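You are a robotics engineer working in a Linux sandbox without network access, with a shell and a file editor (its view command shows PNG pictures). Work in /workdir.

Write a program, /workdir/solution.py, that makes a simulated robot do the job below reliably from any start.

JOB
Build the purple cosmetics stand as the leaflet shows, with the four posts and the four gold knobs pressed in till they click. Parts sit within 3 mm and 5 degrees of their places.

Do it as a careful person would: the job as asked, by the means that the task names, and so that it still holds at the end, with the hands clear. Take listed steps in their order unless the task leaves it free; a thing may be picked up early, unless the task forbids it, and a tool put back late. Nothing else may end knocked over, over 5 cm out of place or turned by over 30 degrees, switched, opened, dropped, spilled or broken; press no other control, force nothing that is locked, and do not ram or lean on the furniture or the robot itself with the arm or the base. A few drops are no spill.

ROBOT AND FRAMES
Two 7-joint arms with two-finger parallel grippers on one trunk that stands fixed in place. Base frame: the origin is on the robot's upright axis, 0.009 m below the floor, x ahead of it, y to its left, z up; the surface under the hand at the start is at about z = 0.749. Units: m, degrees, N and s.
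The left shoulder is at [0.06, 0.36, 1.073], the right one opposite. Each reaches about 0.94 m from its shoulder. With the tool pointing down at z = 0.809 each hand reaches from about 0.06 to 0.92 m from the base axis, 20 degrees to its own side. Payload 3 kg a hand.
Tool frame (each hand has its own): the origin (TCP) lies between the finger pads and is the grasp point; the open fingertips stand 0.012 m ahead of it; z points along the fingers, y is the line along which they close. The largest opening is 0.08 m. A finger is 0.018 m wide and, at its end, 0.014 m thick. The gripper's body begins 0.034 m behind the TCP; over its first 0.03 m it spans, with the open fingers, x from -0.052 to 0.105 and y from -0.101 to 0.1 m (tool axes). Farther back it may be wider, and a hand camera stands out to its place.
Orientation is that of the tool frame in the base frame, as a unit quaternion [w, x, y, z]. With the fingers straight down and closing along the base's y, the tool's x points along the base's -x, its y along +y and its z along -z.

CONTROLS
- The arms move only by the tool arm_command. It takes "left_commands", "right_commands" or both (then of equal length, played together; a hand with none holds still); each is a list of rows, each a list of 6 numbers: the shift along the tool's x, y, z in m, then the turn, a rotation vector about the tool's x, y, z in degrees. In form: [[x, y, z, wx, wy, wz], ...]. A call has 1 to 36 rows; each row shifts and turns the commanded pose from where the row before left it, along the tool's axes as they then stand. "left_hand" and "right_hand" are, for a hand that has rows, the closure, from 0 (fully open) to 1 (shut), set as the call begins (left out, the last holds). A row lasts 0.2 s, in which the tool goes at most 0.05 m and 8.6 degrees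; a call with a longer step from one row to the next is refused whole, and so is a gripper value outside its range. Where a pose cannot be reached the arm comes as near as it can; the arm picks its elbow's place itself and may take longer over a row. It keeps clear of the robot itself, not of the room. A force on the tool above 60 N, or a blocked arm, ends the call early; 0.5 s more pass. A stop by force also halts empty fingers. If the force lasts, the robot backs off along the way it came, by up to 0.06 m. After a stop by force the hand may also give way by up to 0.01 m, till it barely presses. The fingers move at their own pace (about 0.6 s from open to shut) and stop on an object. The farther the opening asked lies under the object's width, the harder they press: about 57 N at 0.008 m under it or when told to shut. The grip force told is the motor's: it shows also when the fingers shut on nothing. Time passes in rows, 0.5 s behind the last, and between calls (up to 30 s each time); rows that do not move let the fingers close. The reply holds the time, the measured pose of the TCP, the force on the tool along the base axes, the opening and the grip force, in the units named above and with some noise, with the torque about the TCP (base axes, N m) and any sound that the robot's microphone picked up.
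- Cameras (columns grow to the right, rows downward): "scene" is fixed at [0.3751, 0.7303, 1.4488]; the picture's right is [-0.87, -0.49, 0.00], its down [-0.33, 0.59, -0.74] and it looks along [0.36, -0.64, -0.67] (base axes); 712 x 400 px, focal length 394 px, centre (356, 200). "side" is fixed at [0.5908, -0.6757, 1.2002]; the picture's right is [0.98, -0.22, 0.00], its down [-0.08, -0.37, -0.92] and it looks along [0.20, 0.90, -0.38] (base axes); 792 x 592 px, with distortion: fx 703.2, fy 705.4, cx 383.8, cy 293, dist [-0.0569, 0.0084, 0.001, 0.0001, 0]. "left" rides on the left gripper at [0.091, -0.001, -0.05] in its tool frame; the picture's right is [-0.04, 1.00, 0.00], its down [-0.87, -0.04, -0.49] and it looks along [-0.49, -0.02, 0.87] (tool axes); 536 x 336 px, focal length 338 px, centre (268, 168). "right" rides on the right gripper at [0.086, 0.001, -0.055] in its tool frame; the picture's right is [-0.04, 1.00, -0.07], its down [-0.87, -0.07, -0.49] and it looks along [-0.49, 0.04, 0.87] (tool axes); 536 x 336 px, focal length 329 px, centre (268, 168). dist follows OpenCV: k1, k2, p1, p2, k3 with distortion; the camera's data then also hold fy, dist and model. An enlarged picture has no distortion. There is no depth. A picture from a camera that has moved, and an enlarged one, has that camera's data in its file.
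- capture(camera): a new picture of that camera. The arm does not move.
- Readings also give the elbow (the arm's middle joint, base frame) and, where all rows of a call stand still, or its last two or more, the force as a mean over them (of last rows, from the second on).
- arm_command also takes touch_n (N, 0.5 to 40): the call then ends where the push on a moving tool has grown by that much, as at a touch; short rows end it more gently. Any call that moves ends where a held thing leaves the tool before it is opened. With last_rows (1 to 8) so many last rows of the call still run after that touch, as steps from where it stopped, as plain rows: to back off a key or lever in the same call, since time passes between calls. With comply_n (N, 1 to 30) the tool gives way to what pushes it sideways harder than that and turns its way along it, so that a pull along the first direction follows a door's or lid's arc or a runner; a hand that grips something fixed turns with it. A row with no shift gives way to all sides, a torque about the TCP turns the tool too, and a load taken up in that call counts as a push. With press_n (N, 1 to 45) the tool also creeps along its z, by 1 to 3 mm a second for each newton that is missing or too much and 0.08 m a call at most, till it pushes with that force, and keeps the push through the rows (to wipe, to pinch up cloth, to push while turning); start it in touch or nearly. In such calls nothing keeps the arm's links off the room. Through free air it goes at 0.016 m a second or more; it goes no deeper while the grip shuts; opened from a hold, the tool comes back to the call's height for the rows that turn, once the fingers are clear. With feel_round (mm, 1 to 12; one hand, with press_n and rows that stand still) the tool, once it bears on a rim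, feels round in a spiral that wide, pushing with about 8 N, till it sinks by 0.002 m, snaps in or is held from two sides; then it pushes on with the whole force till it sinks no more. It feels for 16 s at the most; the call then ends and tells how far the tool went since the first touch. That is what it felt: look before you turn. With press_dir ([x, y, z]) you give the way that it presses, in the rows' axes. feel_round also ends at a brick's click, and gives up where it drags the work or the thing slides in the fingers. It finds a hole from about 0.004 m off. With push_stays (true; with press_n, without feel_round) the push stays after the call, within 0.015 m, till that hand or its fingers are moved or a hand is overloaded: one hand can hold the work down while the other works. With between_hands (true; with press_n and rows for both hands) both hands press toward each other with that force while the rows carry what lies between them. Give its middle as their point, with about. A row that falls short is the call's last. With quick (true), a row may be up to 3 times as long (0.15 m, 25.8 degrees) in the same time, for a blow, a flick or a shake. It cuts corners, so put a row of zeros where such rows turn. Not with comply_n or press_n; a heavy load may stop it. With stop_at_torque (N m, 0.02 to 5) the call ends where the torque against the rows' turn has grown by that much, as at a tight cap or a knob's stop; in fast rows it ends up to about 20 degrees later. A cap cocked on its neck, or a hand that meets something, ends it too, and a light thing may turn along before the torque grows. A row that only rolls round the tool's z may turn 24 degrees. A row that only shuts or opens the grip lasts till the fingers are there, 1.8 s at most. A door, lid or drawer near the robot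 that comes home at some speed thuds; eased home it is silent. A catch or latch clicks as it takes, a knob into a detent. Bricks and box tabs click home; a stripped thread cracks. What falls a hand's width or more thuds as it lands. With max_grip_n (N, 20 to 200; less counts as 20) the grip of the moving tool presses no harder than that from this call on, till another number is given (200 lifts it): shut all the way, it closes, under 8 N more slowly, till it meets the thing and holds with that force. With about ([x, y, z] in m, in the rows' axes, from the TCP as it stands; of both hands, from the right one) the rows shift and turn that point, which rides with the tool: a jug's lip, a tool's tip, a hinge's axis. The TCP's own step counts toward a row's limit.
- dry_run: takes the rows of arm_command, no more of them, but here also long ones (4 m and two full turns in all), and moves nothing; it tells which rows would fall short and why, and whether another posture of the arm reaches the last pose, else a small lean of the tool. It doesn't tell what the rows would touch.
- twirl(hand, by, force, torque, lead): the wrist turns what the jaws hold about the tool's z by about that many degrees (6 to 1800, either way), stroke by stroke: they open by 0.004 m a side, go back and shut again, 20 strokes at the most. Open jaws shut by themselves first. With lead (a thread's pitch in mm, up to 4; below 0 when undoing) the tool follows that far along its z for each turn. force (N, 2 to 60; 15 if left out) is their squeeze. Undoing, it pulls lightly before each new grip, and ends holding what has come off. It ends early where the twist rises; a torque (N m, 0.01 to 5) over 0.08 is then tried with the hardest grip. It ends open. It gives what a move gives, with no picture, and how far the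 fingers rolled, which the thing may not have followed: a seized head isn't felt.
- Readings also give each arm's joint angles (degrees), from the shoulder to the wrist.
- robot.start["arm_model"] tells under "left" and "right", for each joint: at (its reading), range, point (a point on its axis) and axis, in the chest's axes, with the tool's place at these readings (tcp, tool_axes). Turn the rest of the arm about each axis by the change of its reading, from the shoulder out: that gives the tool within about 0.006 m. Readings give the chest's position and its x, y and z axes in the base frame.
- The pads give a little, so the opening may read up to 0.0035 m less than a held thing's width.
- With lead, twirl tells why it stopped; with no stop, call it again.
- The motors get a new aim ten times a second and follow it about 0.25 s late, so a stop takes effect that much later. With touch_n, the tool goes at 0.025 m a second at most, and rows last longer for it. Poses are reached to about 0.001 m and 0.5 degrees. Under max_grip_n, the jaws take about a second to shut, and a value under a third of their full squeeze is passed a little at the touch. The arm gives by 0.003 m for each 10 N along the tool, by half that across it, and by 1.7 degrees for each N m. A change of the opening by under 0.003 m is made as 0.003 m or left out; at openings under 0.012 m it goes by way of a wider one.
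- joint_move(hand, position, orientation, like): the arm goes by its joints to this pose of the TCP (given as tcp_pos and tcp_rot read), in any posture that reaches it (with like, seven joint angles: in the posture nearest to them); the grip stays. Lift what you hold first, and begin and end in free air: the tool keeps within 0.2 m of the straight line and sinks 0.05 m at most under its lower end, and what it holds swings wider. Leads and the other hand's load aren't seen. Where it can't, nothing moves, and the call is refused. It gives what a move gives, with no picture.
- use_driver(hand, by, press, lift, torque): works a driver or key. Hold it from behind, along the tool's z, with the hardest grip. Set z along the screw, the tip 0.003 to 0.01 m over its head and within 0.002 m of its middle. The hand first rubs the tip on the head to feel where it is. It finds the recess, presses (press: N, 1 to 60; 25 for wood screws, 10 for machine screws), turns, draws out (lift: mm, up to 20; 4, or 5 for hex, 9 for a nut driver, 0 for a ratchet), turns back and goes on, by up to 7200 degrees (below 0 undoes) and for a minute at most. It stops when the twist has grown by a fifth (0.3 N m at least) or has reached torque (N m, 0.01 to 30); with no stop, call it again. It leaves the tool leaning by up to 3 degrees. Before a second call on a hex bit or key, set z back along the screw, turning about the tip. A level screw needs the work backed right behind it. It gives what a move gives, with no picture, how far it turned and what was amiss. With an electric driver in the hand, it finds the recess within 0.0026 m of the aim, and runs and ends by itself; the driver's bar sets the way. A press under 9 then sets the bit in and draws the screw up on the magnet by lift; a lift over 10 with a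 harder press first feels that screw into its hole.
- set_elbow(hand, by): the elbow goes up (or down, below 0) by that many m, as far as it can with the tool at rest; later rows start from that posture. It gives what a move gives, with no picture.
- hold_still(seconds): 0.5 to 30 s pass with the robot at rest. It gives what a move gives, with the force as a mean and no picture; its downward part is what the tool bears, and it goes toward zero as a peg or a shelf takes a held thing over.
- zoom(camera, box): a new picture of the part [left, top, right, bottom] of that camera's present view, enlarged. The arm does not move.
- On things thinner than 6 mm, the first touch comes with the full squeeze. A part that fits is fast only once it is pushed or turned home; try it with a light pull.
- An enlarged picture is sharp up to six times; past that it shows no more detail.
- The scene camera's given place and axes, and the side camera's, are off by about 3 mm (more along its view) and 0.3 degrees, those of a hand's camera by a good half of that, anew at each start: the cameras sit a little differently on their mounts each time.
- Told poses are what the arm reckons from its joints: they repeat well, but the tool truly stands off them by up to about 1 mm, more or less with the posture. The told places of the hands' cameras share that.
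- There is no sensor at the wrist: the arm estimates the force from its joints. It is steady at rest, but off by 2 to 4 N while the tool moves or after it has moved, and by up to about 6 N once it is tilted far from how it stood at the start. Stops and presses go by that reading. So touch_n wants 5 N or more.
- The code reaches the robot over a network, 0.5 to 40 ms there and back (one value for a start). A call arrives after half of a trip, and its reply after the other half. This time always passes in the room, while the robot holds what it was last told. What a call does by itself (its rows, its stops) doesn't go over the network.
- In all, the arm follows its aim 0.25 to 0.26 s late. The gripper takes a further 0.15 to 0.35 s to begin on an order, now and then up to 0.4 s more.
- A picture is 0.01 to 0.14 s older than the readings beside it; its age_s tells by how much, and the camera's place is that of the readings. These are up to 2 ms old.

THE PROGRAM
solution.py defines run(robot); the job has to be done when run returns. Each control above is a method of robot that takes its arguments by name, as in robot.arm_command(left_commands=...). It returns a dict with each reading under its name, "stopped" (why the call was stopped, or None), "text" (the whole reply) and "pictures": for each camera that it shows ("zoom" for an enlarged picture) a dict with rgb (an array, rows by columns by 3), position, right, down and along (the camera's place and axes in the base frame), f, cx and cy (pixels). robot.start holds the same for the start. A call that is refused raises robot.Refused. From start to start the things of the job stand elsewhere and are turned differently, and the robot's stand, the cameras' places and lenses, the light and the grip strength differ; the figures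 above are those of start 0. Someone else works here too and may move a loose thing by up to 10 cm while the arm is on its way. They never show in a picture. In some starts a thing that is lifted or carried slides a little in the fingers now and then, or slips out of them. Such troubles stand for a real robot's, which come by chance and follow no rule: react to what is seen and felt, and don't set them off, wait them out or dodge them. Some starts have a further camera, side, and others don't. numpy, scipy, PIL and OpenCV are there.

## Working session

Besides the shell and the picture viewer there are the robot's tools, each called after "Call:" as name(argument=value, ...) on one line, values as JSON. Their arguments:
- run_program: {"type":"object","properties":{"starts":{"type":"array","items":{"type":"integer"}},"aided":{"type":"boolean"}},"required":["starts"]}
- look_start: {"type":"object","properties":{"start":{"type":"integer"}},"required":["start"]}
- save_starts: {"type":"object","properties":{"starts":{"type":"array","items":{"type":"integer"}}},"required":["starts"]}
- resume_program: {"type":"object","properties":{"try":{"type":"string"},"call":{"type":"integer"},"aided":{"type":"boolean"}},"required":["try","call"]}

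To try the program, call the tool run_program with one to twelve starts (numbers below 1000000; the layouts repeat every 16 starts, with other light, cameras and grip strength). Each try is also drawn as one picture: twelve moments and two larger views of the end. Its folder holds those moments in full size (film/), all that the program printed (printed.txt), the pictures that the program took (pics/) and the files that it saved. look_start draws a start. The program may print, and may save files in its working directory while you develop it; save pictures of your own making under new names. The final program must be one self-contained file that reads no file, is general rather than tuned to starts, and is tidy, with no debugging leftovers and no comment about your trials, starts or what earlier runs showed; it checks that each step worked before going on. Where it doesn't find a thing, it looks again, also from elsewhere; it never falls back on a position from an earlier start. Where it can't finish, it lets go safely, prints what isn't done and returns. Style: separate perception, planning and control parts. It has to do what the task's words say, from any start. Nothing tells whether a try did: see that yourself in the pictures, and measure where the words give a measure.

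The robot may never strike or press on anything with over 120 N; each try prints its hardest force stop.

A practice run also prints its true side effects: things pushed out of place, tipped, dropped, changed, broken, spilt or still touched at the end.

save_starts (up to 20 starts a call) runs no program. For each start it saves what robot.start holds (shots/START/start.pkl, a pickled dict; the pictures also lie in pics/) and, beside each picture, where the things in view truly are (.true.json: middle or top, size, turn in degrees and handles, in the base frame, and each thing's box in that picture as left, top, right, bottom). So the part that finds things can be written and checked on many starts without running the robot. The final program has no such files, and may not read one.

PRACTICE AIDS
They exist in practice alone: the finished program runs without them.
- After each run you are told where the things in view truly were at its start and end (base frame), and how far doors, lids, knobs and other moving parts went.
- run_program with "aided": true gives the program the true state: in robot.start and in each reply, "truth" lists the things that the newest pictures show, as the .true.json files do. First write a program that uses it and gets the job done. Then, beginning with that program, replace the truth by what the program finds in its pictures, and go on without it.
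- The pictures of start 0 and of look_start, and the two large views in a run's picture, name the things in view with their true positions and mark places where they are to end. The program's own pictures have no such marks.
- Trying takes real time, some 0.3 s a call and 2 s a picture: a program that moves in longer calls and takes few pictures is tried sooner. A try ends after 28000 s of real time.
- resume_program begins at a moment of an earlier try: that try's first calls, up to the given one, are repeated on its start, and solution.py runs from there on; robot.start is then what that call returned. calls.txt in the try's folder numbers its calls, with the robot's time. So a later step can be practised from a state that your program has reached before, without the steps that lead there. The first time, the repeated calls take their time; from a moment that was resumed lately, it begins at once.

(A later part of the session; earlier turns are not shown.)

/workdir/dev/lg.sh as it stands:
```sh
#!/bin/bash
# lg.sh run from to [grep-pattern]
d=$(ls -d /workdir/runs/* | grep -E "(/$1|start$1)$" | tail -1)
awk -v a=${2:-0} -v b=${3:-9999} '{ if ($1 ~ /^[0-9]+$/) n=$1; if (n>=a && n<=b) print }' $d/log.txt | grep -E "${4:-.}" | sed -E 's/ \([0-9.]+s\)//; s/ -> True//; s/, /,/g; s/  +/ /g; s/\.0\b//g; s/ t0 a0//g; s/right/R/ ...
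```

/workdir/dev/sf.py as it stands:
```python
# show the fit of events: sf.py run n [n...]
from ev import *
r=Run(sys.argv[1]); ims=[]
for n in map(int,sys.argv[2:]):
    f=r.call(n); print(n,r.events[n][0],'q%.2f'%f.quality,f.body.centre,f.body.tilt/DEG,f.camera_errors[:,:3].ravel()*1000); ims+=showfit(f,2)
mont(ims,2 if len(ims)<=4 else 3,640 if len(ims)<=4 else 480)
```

View /workdir/runs/035_start1601/film.png

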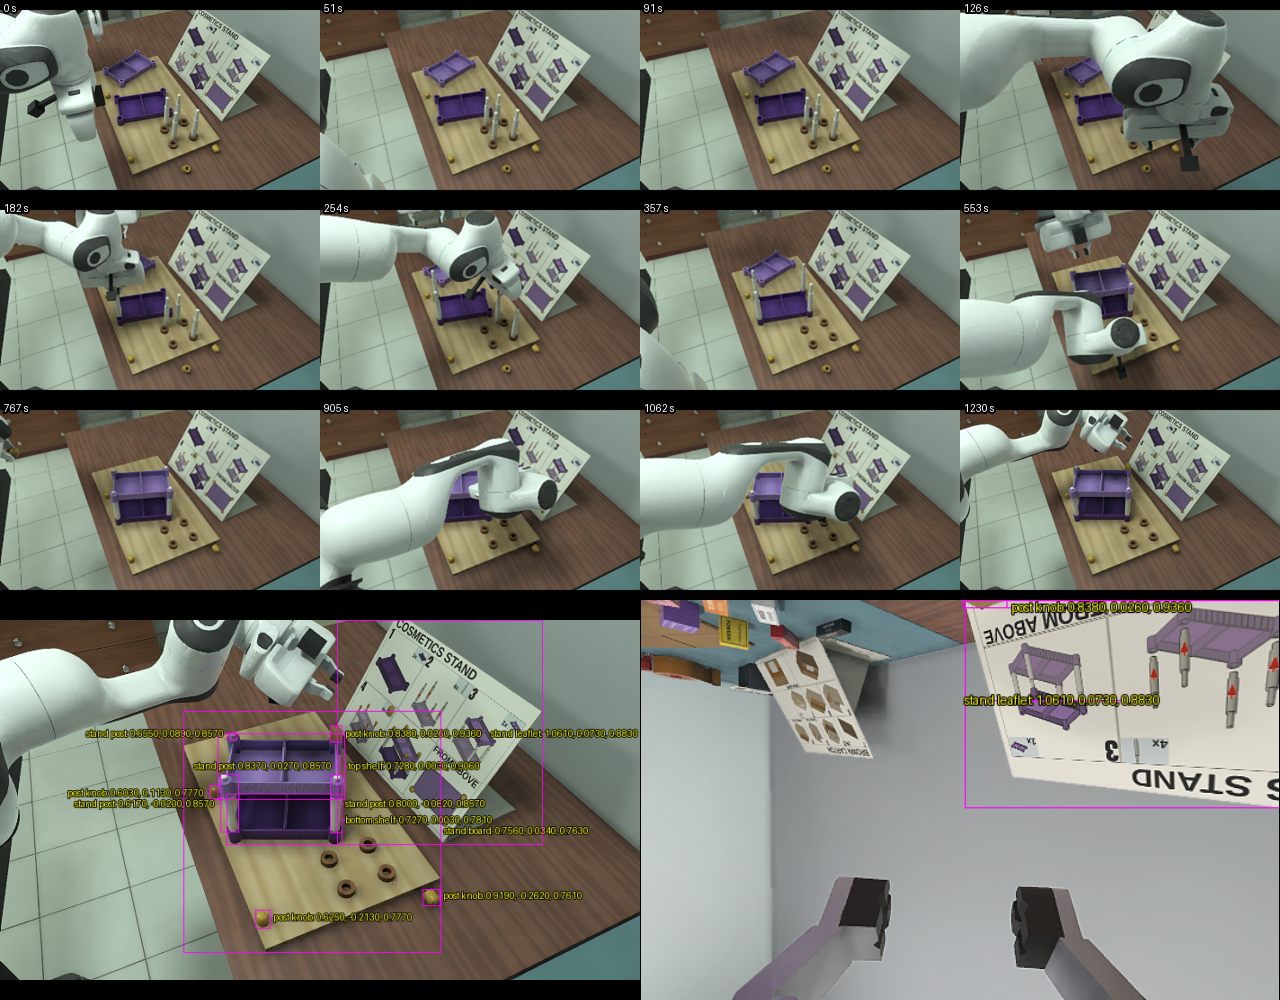

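```bash
cd /workdir; W=230 dev/lg.sh 035_start1601 296 354 | grep -v -E 'travel|find_stand|knob@\[[0-9.,-]+\]$' | cut -c1-230
```

```text
 296 607.2 #71 fit_closely knob@[694.2,-204.2,777.3] board@[756.3,34.1,757.8] t0 a-84.2 -> Fit(q0.77 n[191,249] knob@[699.1,-202.4,776.5] t89.9 a90.7)
 296 607.2 -> knob@[699.1,-202.4,776.5] t89.9 a90.7
 296 607.2 #72 plan_transfer knob@[699.1,-202.4,776.5] t89.9 a90.7 -> Transfer(c2.22 R knob@[699.1,-202.4,776.5] t89.9 a90.7 hold[-6,0,3] pitch60 op39 grasp P[699.2,-211.7,782.5] l29.9 y90.7 goal [627,-44,923] seat 5)
 296 607.2 fetch Transfer(c2.22 R knob@[699.1,-202.4,776.5] t89.9 a90.7 hold[-6,0,3] pitch60 op39 grasp P[699.2,-211.7,782.5] l29.9 y90.7 goal [627,-44,923] seat 5)
 299 617.7 #73 track knob@[699.1,-202.4,776.5] t89.9 a90.7 -> Fit(q0.77 n[336] knob@[699.3,-200.7,776.5] t89.9 a90.6)
 304 625.8 lower R P[699.4,-210,782.5] l29.9 y90.6 -> 0.0003
 305 627.3 . arm_command R [0.6995,-0.2095,0.7828] F [-0.41,0.97,1.97] w 0.0214 18.2 
 306 628.9 . arm_command R [0.6995,-0.2095,0.7828] F [-0.47,1.03,1.97] w 0.0214 25.5 
 307 630.3 deliver R
 308 636.6 line_up R
 311 640.9 #74 track top shelf@[728.5,3.1,906.7] t0 a174.1 -> Fit(q0.82 n[336,89] top shelf@[727.7,4.1,907] t0 a174.1)
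 311 640.9 #75 fit_in_hand knob@[626.7,-44.9,983.5] t0.4 a-50 P[630.7,-48.9,974.2] l60.2 y136.7 -> Fit(q0.70 n[89,98] knob@[625.9,-44.2,983] t0.4 a-28.7)
 313 644.5 lower R P[631,-47.7,950] l59.9 y136.8 -> 0.0002
 315 644.5 #76 track top shelf@[727.7,4.1,906.7] t0 a174.1 -> Fit(q0.84 n[131,90] top shelf@[727.8,4.2,907] t0 a174.1)
 315 644.5 #77 fit_in_hand knob@[626.2,-42.6,958.9] t0.2 a173.1 P[631,-47.3,950.2] l59.7 y137 -> Fit(q0.66 n[90,111] knob@[626,-42.8,958.8] t0.3 a-179.2)
 315 644.5 -> P[631.2,-47.4,927.1] l60 y136.6
 315 644.5 insert R P[631.2,-47.4,927.1] l60 y136.6 5
 318 649 . arm_command R [0.6314,-0.0472,0.936] F [-0.3,-1.6,0.8] w 0.0213 25.1 {'stopped': 'stopped in row 8 (R hand): the force on the tool changed by as muc'}
 318 649 lower R P[631.2,-47.4,927.1] l60 y136.6 -> 0.0089
 322 652.9 . arm_command R [0.6313,-0.0473,0.9367] F [-0.9,-1.2,0.8] w 0.0213 25.2 {'stopped': 'stopped in row 4 (R hand): the force on the tool changed by as muc'}
 322 652.9 lower R P[631.2,-47.4,927.1] l60 y136.6 -> 0.0096
 323 669.8 . arm_command R [0.6258,-0.0454,0.9363] F [-0.21,-1.72,8.12] w 0.0214 25.7 {'the R tool went since the first touch': [-0.0053,0.0018,-0.0001]}
 323 669.8 feel_for_hole R -> None
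 323 669.8 PRINT Setback: the knob does not go onto its seat.
 324 672.5 survey 
 327 683.6 . joint_move R [0.469,-0.0737,1.181] F [0.7,0.9,1.5] w 0.0214 25.8 [34.1,-17.5,1.4,124.1,-2,63,20.2] 
 332 697.3 . joint_move R [0.5849,-0.5494,1.099] F [-2.5,1.3,2.3] w 0.021 24.6 [15.8,0.7,-43.1,115.5,27.8,66.5,-95.9] 
 335 702.9 #79 track board@[756.3,34.1,757.8] t0 a-84.2 -> Fit(q0.73 n[241,267,199,180] board@[756.4,34.2,757.8] t0 a-84.2)
 )
 335 702.9 #80 likely_knobs board@[756.4,34.2,757.8] t0 a-84.2 -> [625,-214,777] [603,112,777] [918,-260,763]
 335 702.9 deliver R
 336 706.8 . joint_move R [0.5848,-0.5495,1.0989] F [-1.8,1.4,2.8] w 0.0211 24.6 [15.7,0.7,-43.1,115.5,27.8,66.5,-95.9] 
 337 712.9 line_up R
 340 717.2 #81 track top shelf@[724.5,-3.8,906.7] t0 a170.5 -> Fit(q0.77 n[205,110] top shelf@[723.2,-2.1,907] t0 a170.4)
 340 717.2 #82 fit_in_hand knob@[619.2,-44.6,979.3] t0.4 a88.7 P[623.5,-50.5,970.7] l59.7 y125 -> Fit(q0.65 n[91,106] knob@[618.8,-44.3,979.3] t1.1 a108.5)
 342 720.7 lower R P[623.4,-48.5,950] l60.7 y125.5 -> -0.0005
 344 720.7 #83 track top shelf@[723.2,-2.1,906.7] t0 a170.4 -> Fit(q0.84 n[105,116] top shelf@[723.3,-2,907] t0 a170.3)
 344 720.7 #84 fit_in_hand knob@[619.1,-42.8,958.3] t0.3 a-23.3 P[623.7,-48.8,949.5] l61 y125.3 -> Fit(q0.66 n[89,116] knob@[619.2,-42.5,958.5] t0.4 a57.3)
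 344 720.7 -> P[623.4,-48.5,926.8] l61.2 y126.1
 344 720.7 insert R P[623.4,-48.5,926.8] l61.2 y126.1 5
 349 727 . arm_command R [0.6242,-0.0479,0.9364] F [-0.3,0,0.9] w 0.0211 24.6 {'stopped': 'stopped in row 8 (R hand): the force on the tool changed by as muc'}
 349 727 lower R P[623.4,-48.5,926.8] l61.2 y126.1 -> 0.0096
 353 731 . arm_command R [0.6232,-0.0485,0.9365] F [-0.1,-0.3,0.2] w 0.0211 24.6 {'stopped': 'stopped in row 4 (R hand): the force on the tool changed by as muc'}
 353 731 lower R P[623.4,-48.5,926.8] l61.2 y126.1 -> 0.0097
 354 748.1 . arm_command R [0.6253,-0.0441,0.9365] F [-0.51,-0.45,8.57] w 0.021 25 {'the R tool went since the first touch': [0.0021,0.0045,0.0001]}
 354 748.1 feel_for_hole R -> None
 354 748.1 PRINT Setback: the knob does not go onto its seat.
```

```bash
cd /workdir; for r in runs/0[23]*; do [ -f $r/log.txt ] && grep -E 'fetch Transfer.*knob.*seat [5-8]' $r/log.txt | grep -o -E 'hold\[[^]]*\] pitch[0-9]+' | sed "s|^|$(basename $r) |"; done | grep -v -E 'pitch(0|15|30)$' ; cd dev; python sf.py 035_start1601 77 84; sed -n 1,175p ../src/e_plan.py
```

```text
023_start0 hold[3.0, 0.0, 18.0] pitch45
023_start1 hold[-6.0, 0.0, 16.0] pitch60
024_start1 hold[6.0, 0.0, 18.0] pitch60
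024_start1 hold[-6.0, 0.0, 16.0] pitch60
024_start1 hold[-6.0, 0.0, 18.0] pitch45
024_start1 hold[-6.0, 0.0, 18.0] pitch45
024_start1 hold[-6.0, 0.0, 18.0] pitch45
024_start1 hold[-6.0, 0.0, 18.0] pitch45
024_start1 hold[-6.0, 0.0, 18.0] pitch45
024_start1 hold[-6.0, 0.0, 18.0] pitch45
024_start1 hold[-6.0, 0.0, 18.0] pitch45
024_start1 hold[-6.0, 0.0, 18.0] pitch45
024_start1 hold[-6.0, 0.0, 18.0] pitch45
024_start1 hold[-6.0, 0.0, 18.0] pitch45
024_start1 hold[-6.0, 0.0, 18.0] pitch45
024_start1 hold[-6.0, 0.0, 18.0] pitch45
025_start1 hold[6.0, 0.0, 18.0] pitch60
025_start1 hold[6.0, 0.0, 18.0] pitch60
026_start2 hold[6.0, 0.0, 18.0] pitch45
026_start4 hold[-8.5, 0.0, 13.0] pitch45
027_start10 hold[6.0, 0.0, 18.0] pitch45
028_start7 hold[-6.0, 0.0, 18.0] pitch45
029_start10 hold[6.0, 0.0, 18.0] pitch45
030_start113 hold[-6.0, 0.0, 16.0] pitch60
030_start129 hold[-6.0, 0.0, 16.0] pitch60
030_start129 hold[-6.0, 0.0, 16.0] pitch60
034_start113 hold[-6.0, 0.0, 16.0] pitch60
034_start113 hold[-8.5, 0.0, 18.0] pitch60
034_start193 hold[-6.0, 0.0, 18.0] pitch60
034_start193 hold[-6.0, 0.0, 18.0] pitch60
034_start289 hold[-6.0, 0.0, 16.0] pitch60
034_start289 hold[-6.0, 0.0, 18.0] pitch45
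035_start1600 hold[3.0, 0.0, 18.0] pitch45
035_start1601 hold[-6.0, 0.0, 3.0] pitch60
035_start1601 hold[-8.5, 0.0, 3.0] pitch60
035_start1604 hold[-6.0, 0.0, 18.0] pitch45
77 fit_in_hand q0.66 [ 0.626  -0.0428  0.9588] 0.32496338245890155 [-0.0032 -0.0004 -0.0046 -0.0056  0.0009 -0.0001]
84 fit_in_hand q0.66 [ 0.6192 -0.0425  0.9585] 0.4431883088119155 [-0.0023 -0.0018 -0.0015 -0.0025  0.0021  0.    ]


# ======================================================================================================
# Planning: viewpoints, grasps and places
# ======================================================================================================

def thinned(points, count):
    return points[np.random.default_rng(0).permutation(len(points))[:count]]


def widened(points):
    return (thinned(points, 300)[:, None] + grid(*[[-0.014, 0.014]] * 3)).reshape(-1, 3)


def viewpoints(arm, aims, distances, subjects, earlier, terrain, other_arm):
    """Tool poses, best first, from which the camera sees most of the subjects, and not as the earlier views did.

    subjects: pairs of points and of the bodies that may hide them.
    """
    poses = [arm.pose]
    for azimuth, slope in product(np.arange(0, 360, 20) * DEG, np.array([34, 48, 62]) * DEG):
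        camera = turn(Z, azimuth) @ turn(Y, slope - np.pi / 2) @ DOWN @ turn(Z, np.pi / 2)
        past_fingers = turn(X, -7 * DEG) @ inverse(arm.mount)
        poses += [shift(aim) @ camera @ shift(-distance * Z) @ past_fingers for aim in aims for distance in distances]
    poses = np.array(poses)
    travel = np.abs(arm.kinematics.way(poses) - arm.kinematics.way(arm.pose)) @ np.repeat([0.15, 0.02], [3, 4])
    cost = 0.2 * arm.kinematics.strain(poses, spare=15 * DEG) + travel + 0.05
    cost[gap_between(arm.kinematics.envelope(poses), other_arm) < 2 * ARM_MARGIN] = np.inf
    cost[lift_needed(arm.kinematics, shift(-0.01 * Z) @ poses, arm.opening, arm.load, terrain) > 0] = np.inf
    cost[0], options = 0, []
    seen_before = [[(unit(view.eye - points), view.shows(points, hiding)) for view in earlier]
                   for points, hiding in subjects]
    for k in np.flatnonzero(np.isfinite(cost)):
        sight, gains = arm.sight(poses[k]), []
        for (points, hiding), before in zip(subjects, seen_before):
            worth = sight.shows(points, hiding) * ramp(norm(points - sight.eye), 2.2 * max(distances), min(distances))
            for ray, shown in before:
                worth = worth * np.where(shown, 0.1 + 0.7 * ramp(norm(unit(sight.eye - points) - ray), 0, 0.9), 1)
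            gains.append(worth.mean())
        options.append((cost[k] - np.mean(np.log(np.add(gains, 0.005))), k))
    return [poses[k] for _, k in sorted(options)]


@dataclass
class Hold:
    """A way to hold a part: the tool's pose in the part's frame, up to a turn about the part's axis."""
    pose: np.ndarray
    width: float
    opening: float
    cost: float


def side_holds(scale, width, first, last, heights, cost):
    """(Pose, width, cost) of the grips that have enough of a round stretch of a part (given in mm) in the pads."""
    axis = np.arange(first + 0.25, last, 0.5)[:, None] * Z * MM * scale
    half_width, _, _, back, tip = np.array(FINGER[0]) * MM
    for height, pitch, off in product(heights, range(-165, 181, 15), (0, 3, 6, 8.5)):
        pose = shift(np.array([off * np.sign(pitch), 0, height]) * MM) @ turn(Y, pitch * DEG) @ DOWN
        x, _, z = apply(inverse(pose), axis).T
        length = 0.5 * np.sum((np.abs(x) < half_width) & (z > back) & (z < tip))
        if length > 6 and (pitch or not off):
            slant = 0.3 * min(abs(pitch) / 45, 1.2) ** 2
            yield pose, width * MM * scale, cost + slant + 0.06 * off + 0.1 * max(0, 11 - length)


def end_holds(scale):
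    """(Pose, width, cost) of the grips on the two ends of a knob."""
    for side, (x, z) in product((1, -1), [(0, 4), (3, 6), (-3, 6), (6, 9), (-6, 9)]):
        pose = shift(KNOB.middle * scale) @ turn(X, side * np.pi / 2) @ shift(np.array([x, 0, -z]) * MM)
        yield pose, 2 * KNOB.middle[2] * scale, 1.1 + (x / 8) ** 2


def wall_holds(scale):
    """(Pose, width, cost) of the grips on a shelf's divider and its walls; the nearer its middle, the better."""
    places = [(0, 0, 90), (0, 28, 90), (0, -28, 90), *product((24, -24), (56, -56), [0]), (94, 0, 90), (-94, 0, 90)]
    for (x, y, yaw), pitch in product(places, span(45, 7.5)):
        place = np.array([x * scale, y * scale, 23]) * MM
        pose = shift(place) @ turn(Z, yaw * DEG) @ turn(Y, pitch * DEG) @ DOWN
        yield pose, 0.004 * scale, abs(pitch) / 200 + np.hypot(x, y) / 50


@lru_cache(maxsize=None)
def holds(shape, scale):
    """All holds, plainest first."""
    if shape is POST:
        grips = [*side_holds(scale, 11, 106, 146, [106 * scale + 18.5, 106 * scale + 21], 0),
                 *side_holds(scale, 18, 16, 106, [66 * scale], 0.6),
                 *side_holds(scale, 18, 16, 106, np.array([24, 45, 83, 98]) * scale, 1.2)]
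    elif shape is KNOB:
        grips = [*side_holds(scale, 22, 0, 16, [16, 18, 13, 10, 7, 3], 0), *end_holds(scale)]
    else:
        grips = wall_holds(scale)
    result = [Hold(pose, width, width + 2 * gap * MM, cost + 0.1 * (8 - gap))
              for (pose, width, cost), gap in product(grips, (8, 3.5))]
    return sorted((hold for hold in result if hand(hold.pose, hold.opening).distance(shape.skin * scale).min() > MM),
                  key=lambda hold: hold.cost)


def same_poses(shape, poses):
    """The poses with all the turns about the shape's axis that leave it alike."""
    turns = turn(Z, np.arange(0, 360, 7.5 if shape.round else 180) * DEG)
    return (np.reshape(poses, (-1, 1, 4, 4)) @ turns).reshape(-1, 4, 4)


def pose_costs(kinematics, poses, opening, terrain, load=None):
    """For each tool pose, how steep, cramped and far it is; inf where the arm can't be there and rise from there."""
    def cramped(body, margin, penalty):
        return lambda some: np.where(terrain.headroom(apply(some, body.skin), margin * MM) < 1.5 * MM, penalty, 0)

    def awkward(some):
        twist = kinematics.way(some)[:, 6] - kinematics.easy_yaw(origin(some))
        failures = sum(ramp(pose_gap(some, pose), 0.07, 0.02) for pose in kinematics.shunned)
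        return kinematics.strain(some) + 0.04 * twist ** 2 + np.interp(failures, [0, 1, 2.2], [0, 0.5, 3], right=np.inf)

    def hemmed_in(some):
        risen = shift((lift_needed(kinematics, some, opening, load, terrain)[:, None] + 0.01) * Z) @ some
        low = np.interp(limb_room(kinematics, some, terrain), [0, 0.03], [1, 0], left=np.inf)
        return low + 0.2 * kinematics.strain(risen, spare=2 * DEG)

    def crossed(some):
        return np.where(gap_between(kinematics.envelope(some), kinematics.other_parked) < 2 * ARM_MARGIN, np.inf, 0)

    tips, whole = fingers(AT_TOOL, opening), hand(AT_TOOL, opening)
    cost = np.where(lean_of(poses) < 63 * DEG, 0.3 * (lean_of(poses) / (45 * DEG)) ** 2, np.inf)
    for judge in (cramped(tips, 2, np.inf), cramped(whole, 2, np.inf), awkward, hemmed_in, crossed,
                  cramped(whole, 4, 1.0), cramped(whole, 8, 0.4), cramped(whole, 14, 0.15)):
        able = np.isfinite(cost)
        if able.any():
            cost[able] += judge(poses[able])
    return cost


def as_held(part, hold):
    return replace(part, pose=inverse(hold.pose))


def placings(arm, load, opening, goals, terrain):
    """For each goal, the least cost of having the load (a body in the tool frame) there, and the tool's pose then."""
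    poses = same_poses(load.shape, [goal.pose for goal in goals]) @ inverse(load.pose)
    costs = pose_costs(arm.kinematics, poses, opening, terrain, load).reshape(len(goals), -1)
    best = poses.reshape(len(goals), -1, 4, 4)[range(len(goals)), costs.argmin(1)]
    return costs.min(1) + [goal.cost for goal in goals], best


def best_placing(arm, load, opening, goals, terrain):
    """(Cost, tool pose, goal) for the best of the goals."""
    costs, poses = placings(arm, load, opening, goals, terrain)
    return costs.min(), poses[costs.argmin()], goals[costs.argmin()]


@dataclass
class Goal:
    """A pose for a part: on a seat of the stand, or else set down."""
    pose: np.ndarray
    cost: float = 0.0
    seat: int = None


@dataclass
class Transfer:
    """How a part is to be taken so that it can get to its goal."""
    cost: float
    arm: object
    part: Body
    hold: Hold
    grasp: np.ndarray
    goal: Goal


def plan_transfer(arms, scene, part, goals, limit=np.inf):
    """The best transfer of the part to one of the goals that costs less than the limit, or None."""
    terrain, best = terrain_of(scene, part), None
    for hold, arm in product(holds(part.shape, part.scale) if goals else (), arms):
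        if hold.cost < limit and norm(part.centre - arm.kinematics.shoulder) < 1.02:
            cost, grasp, _ = best_placing(arm, as_held(part, hold), hold.opening, [Goal(part.pose)], terrain)
```

View /tmp/m.png

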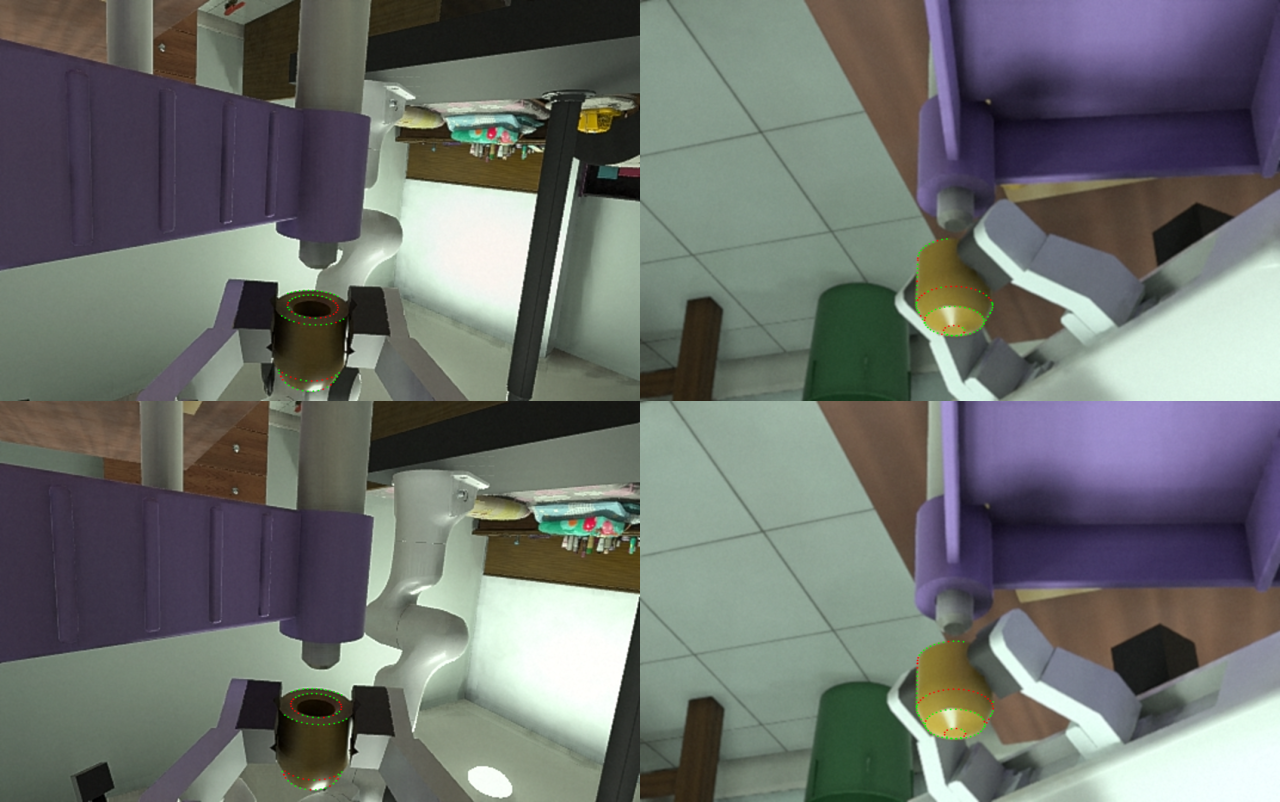

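```bash
cd /workdir; sed -n 175,430p src/e_plan.py
```

```text
            cost, grasp, _ = best_placing(arm, as_held(part, hold), hold.opening, [Goal(part.pose)], terrain)
            if hold.cost + cost < limit:
                more, _, goal = best_placing(arm, as_held(part, hold), hold.opening, goals, terrain)
                if hold.cost + cost + more < limit:
                    best = Transfer(hold.cost + cost + more, arm, part, hold, grasp, goal)
                    limit = best.cost - 0.1
    return best


def seat_goals(scene):
    return [Goal(scene.seat(n).pose, seat=n) for n in scene.due() if n not in scene.seated]


def distances_from(cells):
    return ndimage.distance_transform_edt(~cells) * Terrain.CELL


def crowding(terrain, floor, radius=0.0):
    """A map of how hemmed in a part on this floor is: by anything close to it, and by tall things farther off."""
    low, tall = [distances_from(terrain.height > floor + height) - radius for height in (0.004, 0.05)]
    return ramp(low, 0.05, 0) + 2 * ramp(tall, 0.12, 0)


def overreach(arms):
    """Per arm, a map of how far places are out of its easy reach."""
    return np.array([np.maximum(norm((Terrain.places() - arm.kinematics.shoulder)[..., :2]) - 0.72, 0) for arm in arms])


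def free_places(arms, scene, part, terrain):
    """Some roomy places on the board or at its ends for the part, as near to it and to the arms as may be."""
    board, places, far = scene.board, Terrain.places(), overreach(arms)
    floor, radius = ground(board, places), norm(part.shape.skin[:, :2]).max() * part.scale
    beyond = np.any(np.abs(board.local(places)[..., :2]) > BOARD.boxes[0, :2, 1] + (0.18 * part.shape.round, 0), -1)
    inside = distances_from(beyond | (np.abs(inset(board, places)) < Terrain.CELL))
    cost = crowding(terrain, floor, radius) + ramp(inside - radius, 0.04, 0) + 5 * far.min(0) + 2 * far.max(0)
    cost += 2 * norm((places - part.centre)[..., :2])
    cost[np.minimum(inside, distances_from(terrain.height > floor + 2 * MM)) < 0.6 * radius + 0.01] = np.inf
    chosen = []
    while len(chosen) < 12 and np.isfinite(cost.min()):
        cell = np.unravel_index(cost.argmin(), cost.shape)
        chosen.append((cost[cell], places[cell] + floor[cell] * Z))
        cost[norm(places - places[cell]) < 0.07] = np.inf
    return chosen


RESTING_TILTS = {POST: (0, 90), KNOB: (0, 90), BOTTOM: (0,), TOP: (0,)}


def resting_goals(arms, scene, part, keep_free=()):
    """Free poses for the part to rest in: best upright, else lying."""
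    terrain, goals = terrain_of(scene, part).with_bodies(keep_free), []
    for (cost, place), tilt in product(free_places(arms, scene, part, terrain), RESTING_TILTS[part.shape]):
        for yaw in [0] if part.shape.round and not tilt else range(0, 360, 30):
            lying = replace(part, pose=turn(Z, yaw * DEG) @ turn(Y, tilt * DEG))
            lowest = lying.at(part.shape.surface(1.3 * MM))[:, 2].min()
            lying = lying.moved(shift(place - lying.centre * (1, 1, 0) - lowest * Z))
            if terrain.headroom(lying.skin, 0.008) > -MM:
                goals.append(Goal(lying.pose, cost + tilt / 90))
    return goals


def plan_relay(arms, scene, part, goals):
    """A transfer that sets the part down where it can go on to the goals from, or at least lies more upright."""
    if not plan_transfer(arms, scene, part, [Goal(part.pose)]):
        return None
    terrain, stops = terrain_of(scene, part), resting_goals(arms, scene, part)
    onward = [8 if replace(part, pose=stop.pose).tilt < part.tilt - 15 * DEG else np.inf for stop in stops]
    for hold, arm in product([hold for hold in holds(part.shape, part.scale) if stops and hold.cost < 1.3], arms):
        load = as_held(part, hold)
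        cost = hold.cost + best_placing(arm, load, hold.opening, goals, terrain)[0]
        if cost < 3:
            onward = np.minimum(onward, cost + placings(arm, load, hold.opening, stops, terrain)[0])
    stops = [Goal(stop.pose, stop.cost + more) for stop, more in zip(stops, onward) if np.isfinite(more)]
    return plan_transfer(arms, scene, part, stops)


@dataclass
class Drag:
    """A level move of the hand that slides a thing along, gripped or just pushed."""
    cost: float
    arm: object
    opening: float
    start: np.ndarray
    move: np.ndarray


FORK = 0.012        # the opening with which the fingertips push
DRAG_SHARES = np.linspace(0.1, 1, 10)[:, None]


def free_moves(points, lengths, board, terrain):
    """The level moves of these lengths in which a thing with these points meets nothing and keeps to the ground."""
    ways = heading(bearing(board.pose[:3, 0]) + np.arange(0, 360, 15) * DEG)
    moves = np.concatenate([length * ways for length in lengths])
    rooms = np.array([terrain.headroom(points + (DRAG_SHARES * move)[:, None], 0) for move in moves])
    return moves[np.all((rooms > -0.003) & (rooms < 0.006), 1)]


def helpful_moves(moves, hardship):
    """(Cost, move) for the moves that lessen the hardship, which is a function of the move."""
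    gains = hardship(0 * Z) - np.array([hardship(move) + 2 * norm(move) for move in moves])
    return [(-5 * gain, move) for gain, move in zip(gains, moves) if gain > 0.03]


def cheapest_drags(options, shares, terrain, count):
    """The best few of one hand's drags, with the cost of its being at these shares of the way added."""
    if not options:
        return []
    poses = np.concatenate([shift(shares * drag.move) @ drag.start for drag in options])
    costs = pose_costs(options[0].arm.kinematics, poses, options[0].opening, terrain).reshape(len(options), -1).max(1)
    options = [replace(drag, cost=drag.cost + cost / 4) for drag, cost in zip(options, costs) if np.isfinite(cost)]
    return sorted(options, key=lambda drag: drag.cost)[:count]


def drags(arms, poses, opening, costs, moves, before, after):
    """Each arm's best drag by one of the moves from one of the tool poses. before, after: the terrains."""
    for arm in arms if moves else ():
        first = costs + pose_costs(arm.kinematics, poses, opening, before)
        options = [Drag(cost + first[k] / 2, arm, opening, poses[k], move)
                   for k in np.argsort(first)[:30] if np.isfinite(first[k]) for cost, move in moves]
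        yield from cheapest_drags(cheapest_drags(options, DRAG_SHARES[-1:], after, 20), DRAG_SHARES, after, 1)


def pinches(part):
    """(Tool poses, opening, costs) with a knob, however it lies, or the thick of a lying post between the pads."""
    if part.shape is KNOB:
        yaws, sideways, lengthways = range(0, 360, 10), span(6, 3), [0]
    else:
        yaws, sideways, lengthways = bearing(part.axis) / DEG + np.array([0, 180]), [0], range(-50, 26, 15)
    yaw, pitch, x, z, along = grid(yaws, span(60, 7.5), sideways, [3, 6, 9], lengthways).T
    centred = shift(part.centre + np.outer(along * MM, part.axis)) @ turn(Z, yaw * DEG) @ turn(Y, pitch * DEG) @ DOWN
    return centred @ shift(np.column_stack([x, 0 * x, -z]) * MM), 0.035 * part.scale, (x / 8) ** 2 + (z / 10) ** 2


def pushes(arms, part, points, moves, terrain):
    """Drags with the fingertips behind these points of a part, as low as they can go."""
    yaw, pitch = grid(range(0, 360, 90), span(45, 7.5)).T * DEG
    for cost, move in moves:
        poses, way = turn(Z, bearing(move) + yaw) @ turn(Y, pitch) @ DOWN, unit(move)
        tips = apply(poses, fingers(AT_TOOL, FORK).skin)
        lowest = tips[..., 2].min(1)
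        ends = np.where((tips[..., 2] < lowest[:, None] + 0.015)[..., None], tips, np.nan)
        places = points.mean(0) - np.nanmean(ends, 1)
        places += np.outer(np.min(points @ way) - np.nanmax(ends @ way, 1) - places @ way - 0.003, way)
        swept = tips + places[:, None] + np.vstack([0 * Z, DRAG_SHARES * move])[:, None, None]
        places[:, 2] += 0.0025 - terrain.headroom(swept, 2 * MM).min(0)
        costs = np.interp(points[:, 2].max() - lowest - places[:, 2], [0.003, 0.012], [3, 1.5], left=np.inf)
        costs[part.distance(tips + places[:, None]).min(1) < MM] = np.inf
        yield from drags(arms, shift(places) @ poses, FORK, costs, [(cost, move + 0.003 * way)], terrain, terrain)


def obstruction(arms, part, stand, around):
    """A function of the stand's move: how much it would then keep the arms from the part. stand, around: terrains."""
    poses, opening, costs = pinches(part)
    crowded, reaches = crowding(stand, part.skin[:, 2].min()), []
    for arm in arms:
        cost = costs + pose_costs(arm.kinematics, poses, opening, around)
        for k in thinned(np.flatnonzero(cost < cost.min() + 2), 60):
            forearm = limb_underside(arm.kinematics, poses[k, None])[0] - 0.02 * Z
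            reaches.append((cost[k], np.vstack([thinned(hand(poses[k], opening).skin, 1500), forearm])))

    def hardship(move):
        ease = sum(np.exp(-cost) for cost, points in reaches if stand.headroom(points - move, 0.014) > 0)
        return 0.4 * crowded[Terrain.cells(part.skin - move)].mean() - 0.15 * np.log(ease + 0.001)

    return hardship


def stand_drags(arms, scene, part):
    """Drags of the stand, by its upper shelf, out of the way to a part that lies on the board or the table."""
    bottom, roofed = scene.bottom, TOP_SEAT in scene.seated
    stand = Terrain(0).with_bodies([bottom, *map(scene.seat, scene.seated)])
    around = terrain_of(scene, part, bottom, *scene.seated)
    least_gap = min(bottom.distance(part.skin).min(), 0.003)
    moves = [move for move in free_moves(bottom.skin, np.arange(0.02, 0.21, 0.02), scene.board, around)
             if inset(scene.board, bottom.skin + move).min() > -0.004
             and bottom.distance(part.skin - (DRAG_SHARES * move)[:, None]).min() > least_gap]
    moves = helpful_moves(moves, obstruction(arms, part, stand, around))
    poses, widths, costs = map(np.array, zip(*wall_holds(bottom.scale)))
    poses = np.concatenate(same_poses(TOP, (scene.seat(TOP_SEAT) if roofed else bottom).pose)[:, None] @ poses)
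    before, after = terrain_of(scene, TOP_SEAT if roofed else bottom), around.with_bodies([part])
    return drags(arms, poses, widths[0] + 0.016, np.tile(costs, 2) + 1, moves, before, after)


def plan_drag(arms, scene, part):
    """The best drag after which a knob, or an end of a post, lies nearer or more in the open; or None."""
    terrain, skin = terrain_of(scene, part), part.at(part.shape.surface(5 * MM))
    hardship = crowding(terrain, skin[:, 2].min()) + 120 * overreach(arms).min(0) ** 2
    options = list(stand_drags(arms, scene, part)) if skin[:, 2].max() < top_of(scene.board) + 0.031 else []
    along = (skin - part.centre) @ part.axis
    for points in [skin] if part.shape is KNOB else [skin[along > 0.045], skin[along < -0.045]]:
        moves = helpful_moves(free_moves(points, (0.02, 0.04, 0.07), scene.board, terrain),
                              lambda move: hardship[Terrain.cells(points + move)].mean())
        options += pushes(arms, part, points, moves, terrain)
        options += drags(arms, *pinches(part), moves, terrain, terrain) if part.shape is KNOB else ()
    return min(options, key=lambda drag: drag.cost, default=None)


def building_sites(arms, scene):
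    """Poses for the bottom shelf, best first: wholly on the board, clear of the loose parts, in reach, and near."""
    bottom, board = scene.bottom, scene.board
    moves = grid(span(0.2, 0.01), span(0.2, 0.01), span(np.pi / 2, 10 * DEG))
    feet = (origin(bottom.pose) + moves) * (1, 1, 0) + top_of(board) * Z
    poses = shift(feet) @ turn(Z, bearing(bottom.pose[:3, 0]) + moves[:, 2])
    sockets = apply(poses, np.column_stack([CORNERS, np.zeros(4)]) * MM * bottom.scale)
    stays = ~moves.any(1) & (bottom.tilt < 1.5 * DEG)
    fits = inset(board, sockets).min(1) > np.where(stays, 0.01, 0.018)
    moves, poses, sockets, stays = moves[fits], poses[fits], sockets[fits], stays[fits]
    cost = np.where(stays, 0, 1.5 + 2 * norm(moves[:, :2]) + 0.15 * np.abs(moves[:, 2]))
    cost += ramp(board.local(sockets)[..., 1].max(1), 0.11, 0.15)
    half_size = BOTTOM.skin.max(0)[:2] * bottom.scale
    for body in scene.bodies(bottom):
        outside = np.abs(apply(inverse(poses), thinned(body.skin, 300))[..., :2]) - half_size
        gap = norm(np.maximum(outside, 0)).min(1)
        if body.shape is KNOB:
            cost += 0.5 * ramp(gap, 0.06, 0.035)
        else:
            cost[~stays & (gap < (0.025 if body.shape is POST else 0.01))] = np.inf
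            cost += 0.2 * ramp(gap, 0.05, 0.01)
        if body.shape is not RINGS:
            ends = origin(poses)[:, None] if body.shape is TOP else sockets
            far = [[ramp(norm((points - arm.kinematics.shoulder)[..., :2]), 0.74, 1.0) ** 2
                    for points in (ends, body.centre)] for arm in arms]
            cost += 3 * np.min([there.mean(1) + here for there, here in far], 0)
    return [Goal(poses[k], cost[k]) for k in np.argsort(cost)[:400] if np.isfinite(cost[k])]


def plan_clearing(arms, scene, site):
    """A transfer that takes away a knob which lies on the site or would be hard to take beside the stand, or None."""
    knobs = [body for body in scene.loose if body.shape is KNOB]
    built = replace(scene, bottom=replace(scene.bottom, pose=site), seated=set(range(TOP_SEAT + 1)), loose=knobs)
    seats = [Goal(built.seat(n).pose) for n in KNOB_SEATS]
    for knob in knobs:
        gap = built.bottom.distance(knob.centre)
        if gap < 0.02 or (gap < 0.06 and not plan_transfer(arms, built, knob, seats, limit=3)):
            goals = [goal for goal in resting_goals(arms, scene, knob, built.bodies(*knobs))
                     if built.bottom.distance(replace(knob, pose=goal.pose).centre) > 0.07]
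            transfer = plan_transfer(arms, scene, knob, goals)
            if transfer:
                return transfer
    return None


def fingertip_pose(arms, scene, seat):
    """(Arm, tool pose) with the shut fingers' tip on top of the seat's part, or None."""
    top = scene.seat(seat).at(2 * SEATS[seat][0].middle)
    half_width, tip = FINGER[0][0] * MM, FINGER[0][4] * MM
    poses = np.array([shift(top) @ turn(Z, yaw * DEG) @ turn(Y, pitch * DEG) @ DOWN
                      @ shift([half_width * np.sign(pitch), 0, -tip])
                      for yaw in range(0, 360, 15) for pitch in (0, -15, 15, -30, 30)])
    costs = np.array([pose_costs(arm.kinematics, poses, 0, terrain_of(scene, seat)) + lean_of(poses) for arm in arms])
    which, k = np.unravel_index(costs.argmin(), costs.shape)
    return (arms[which], poses[k]) if np.isfinite(costs.min()) else None
```

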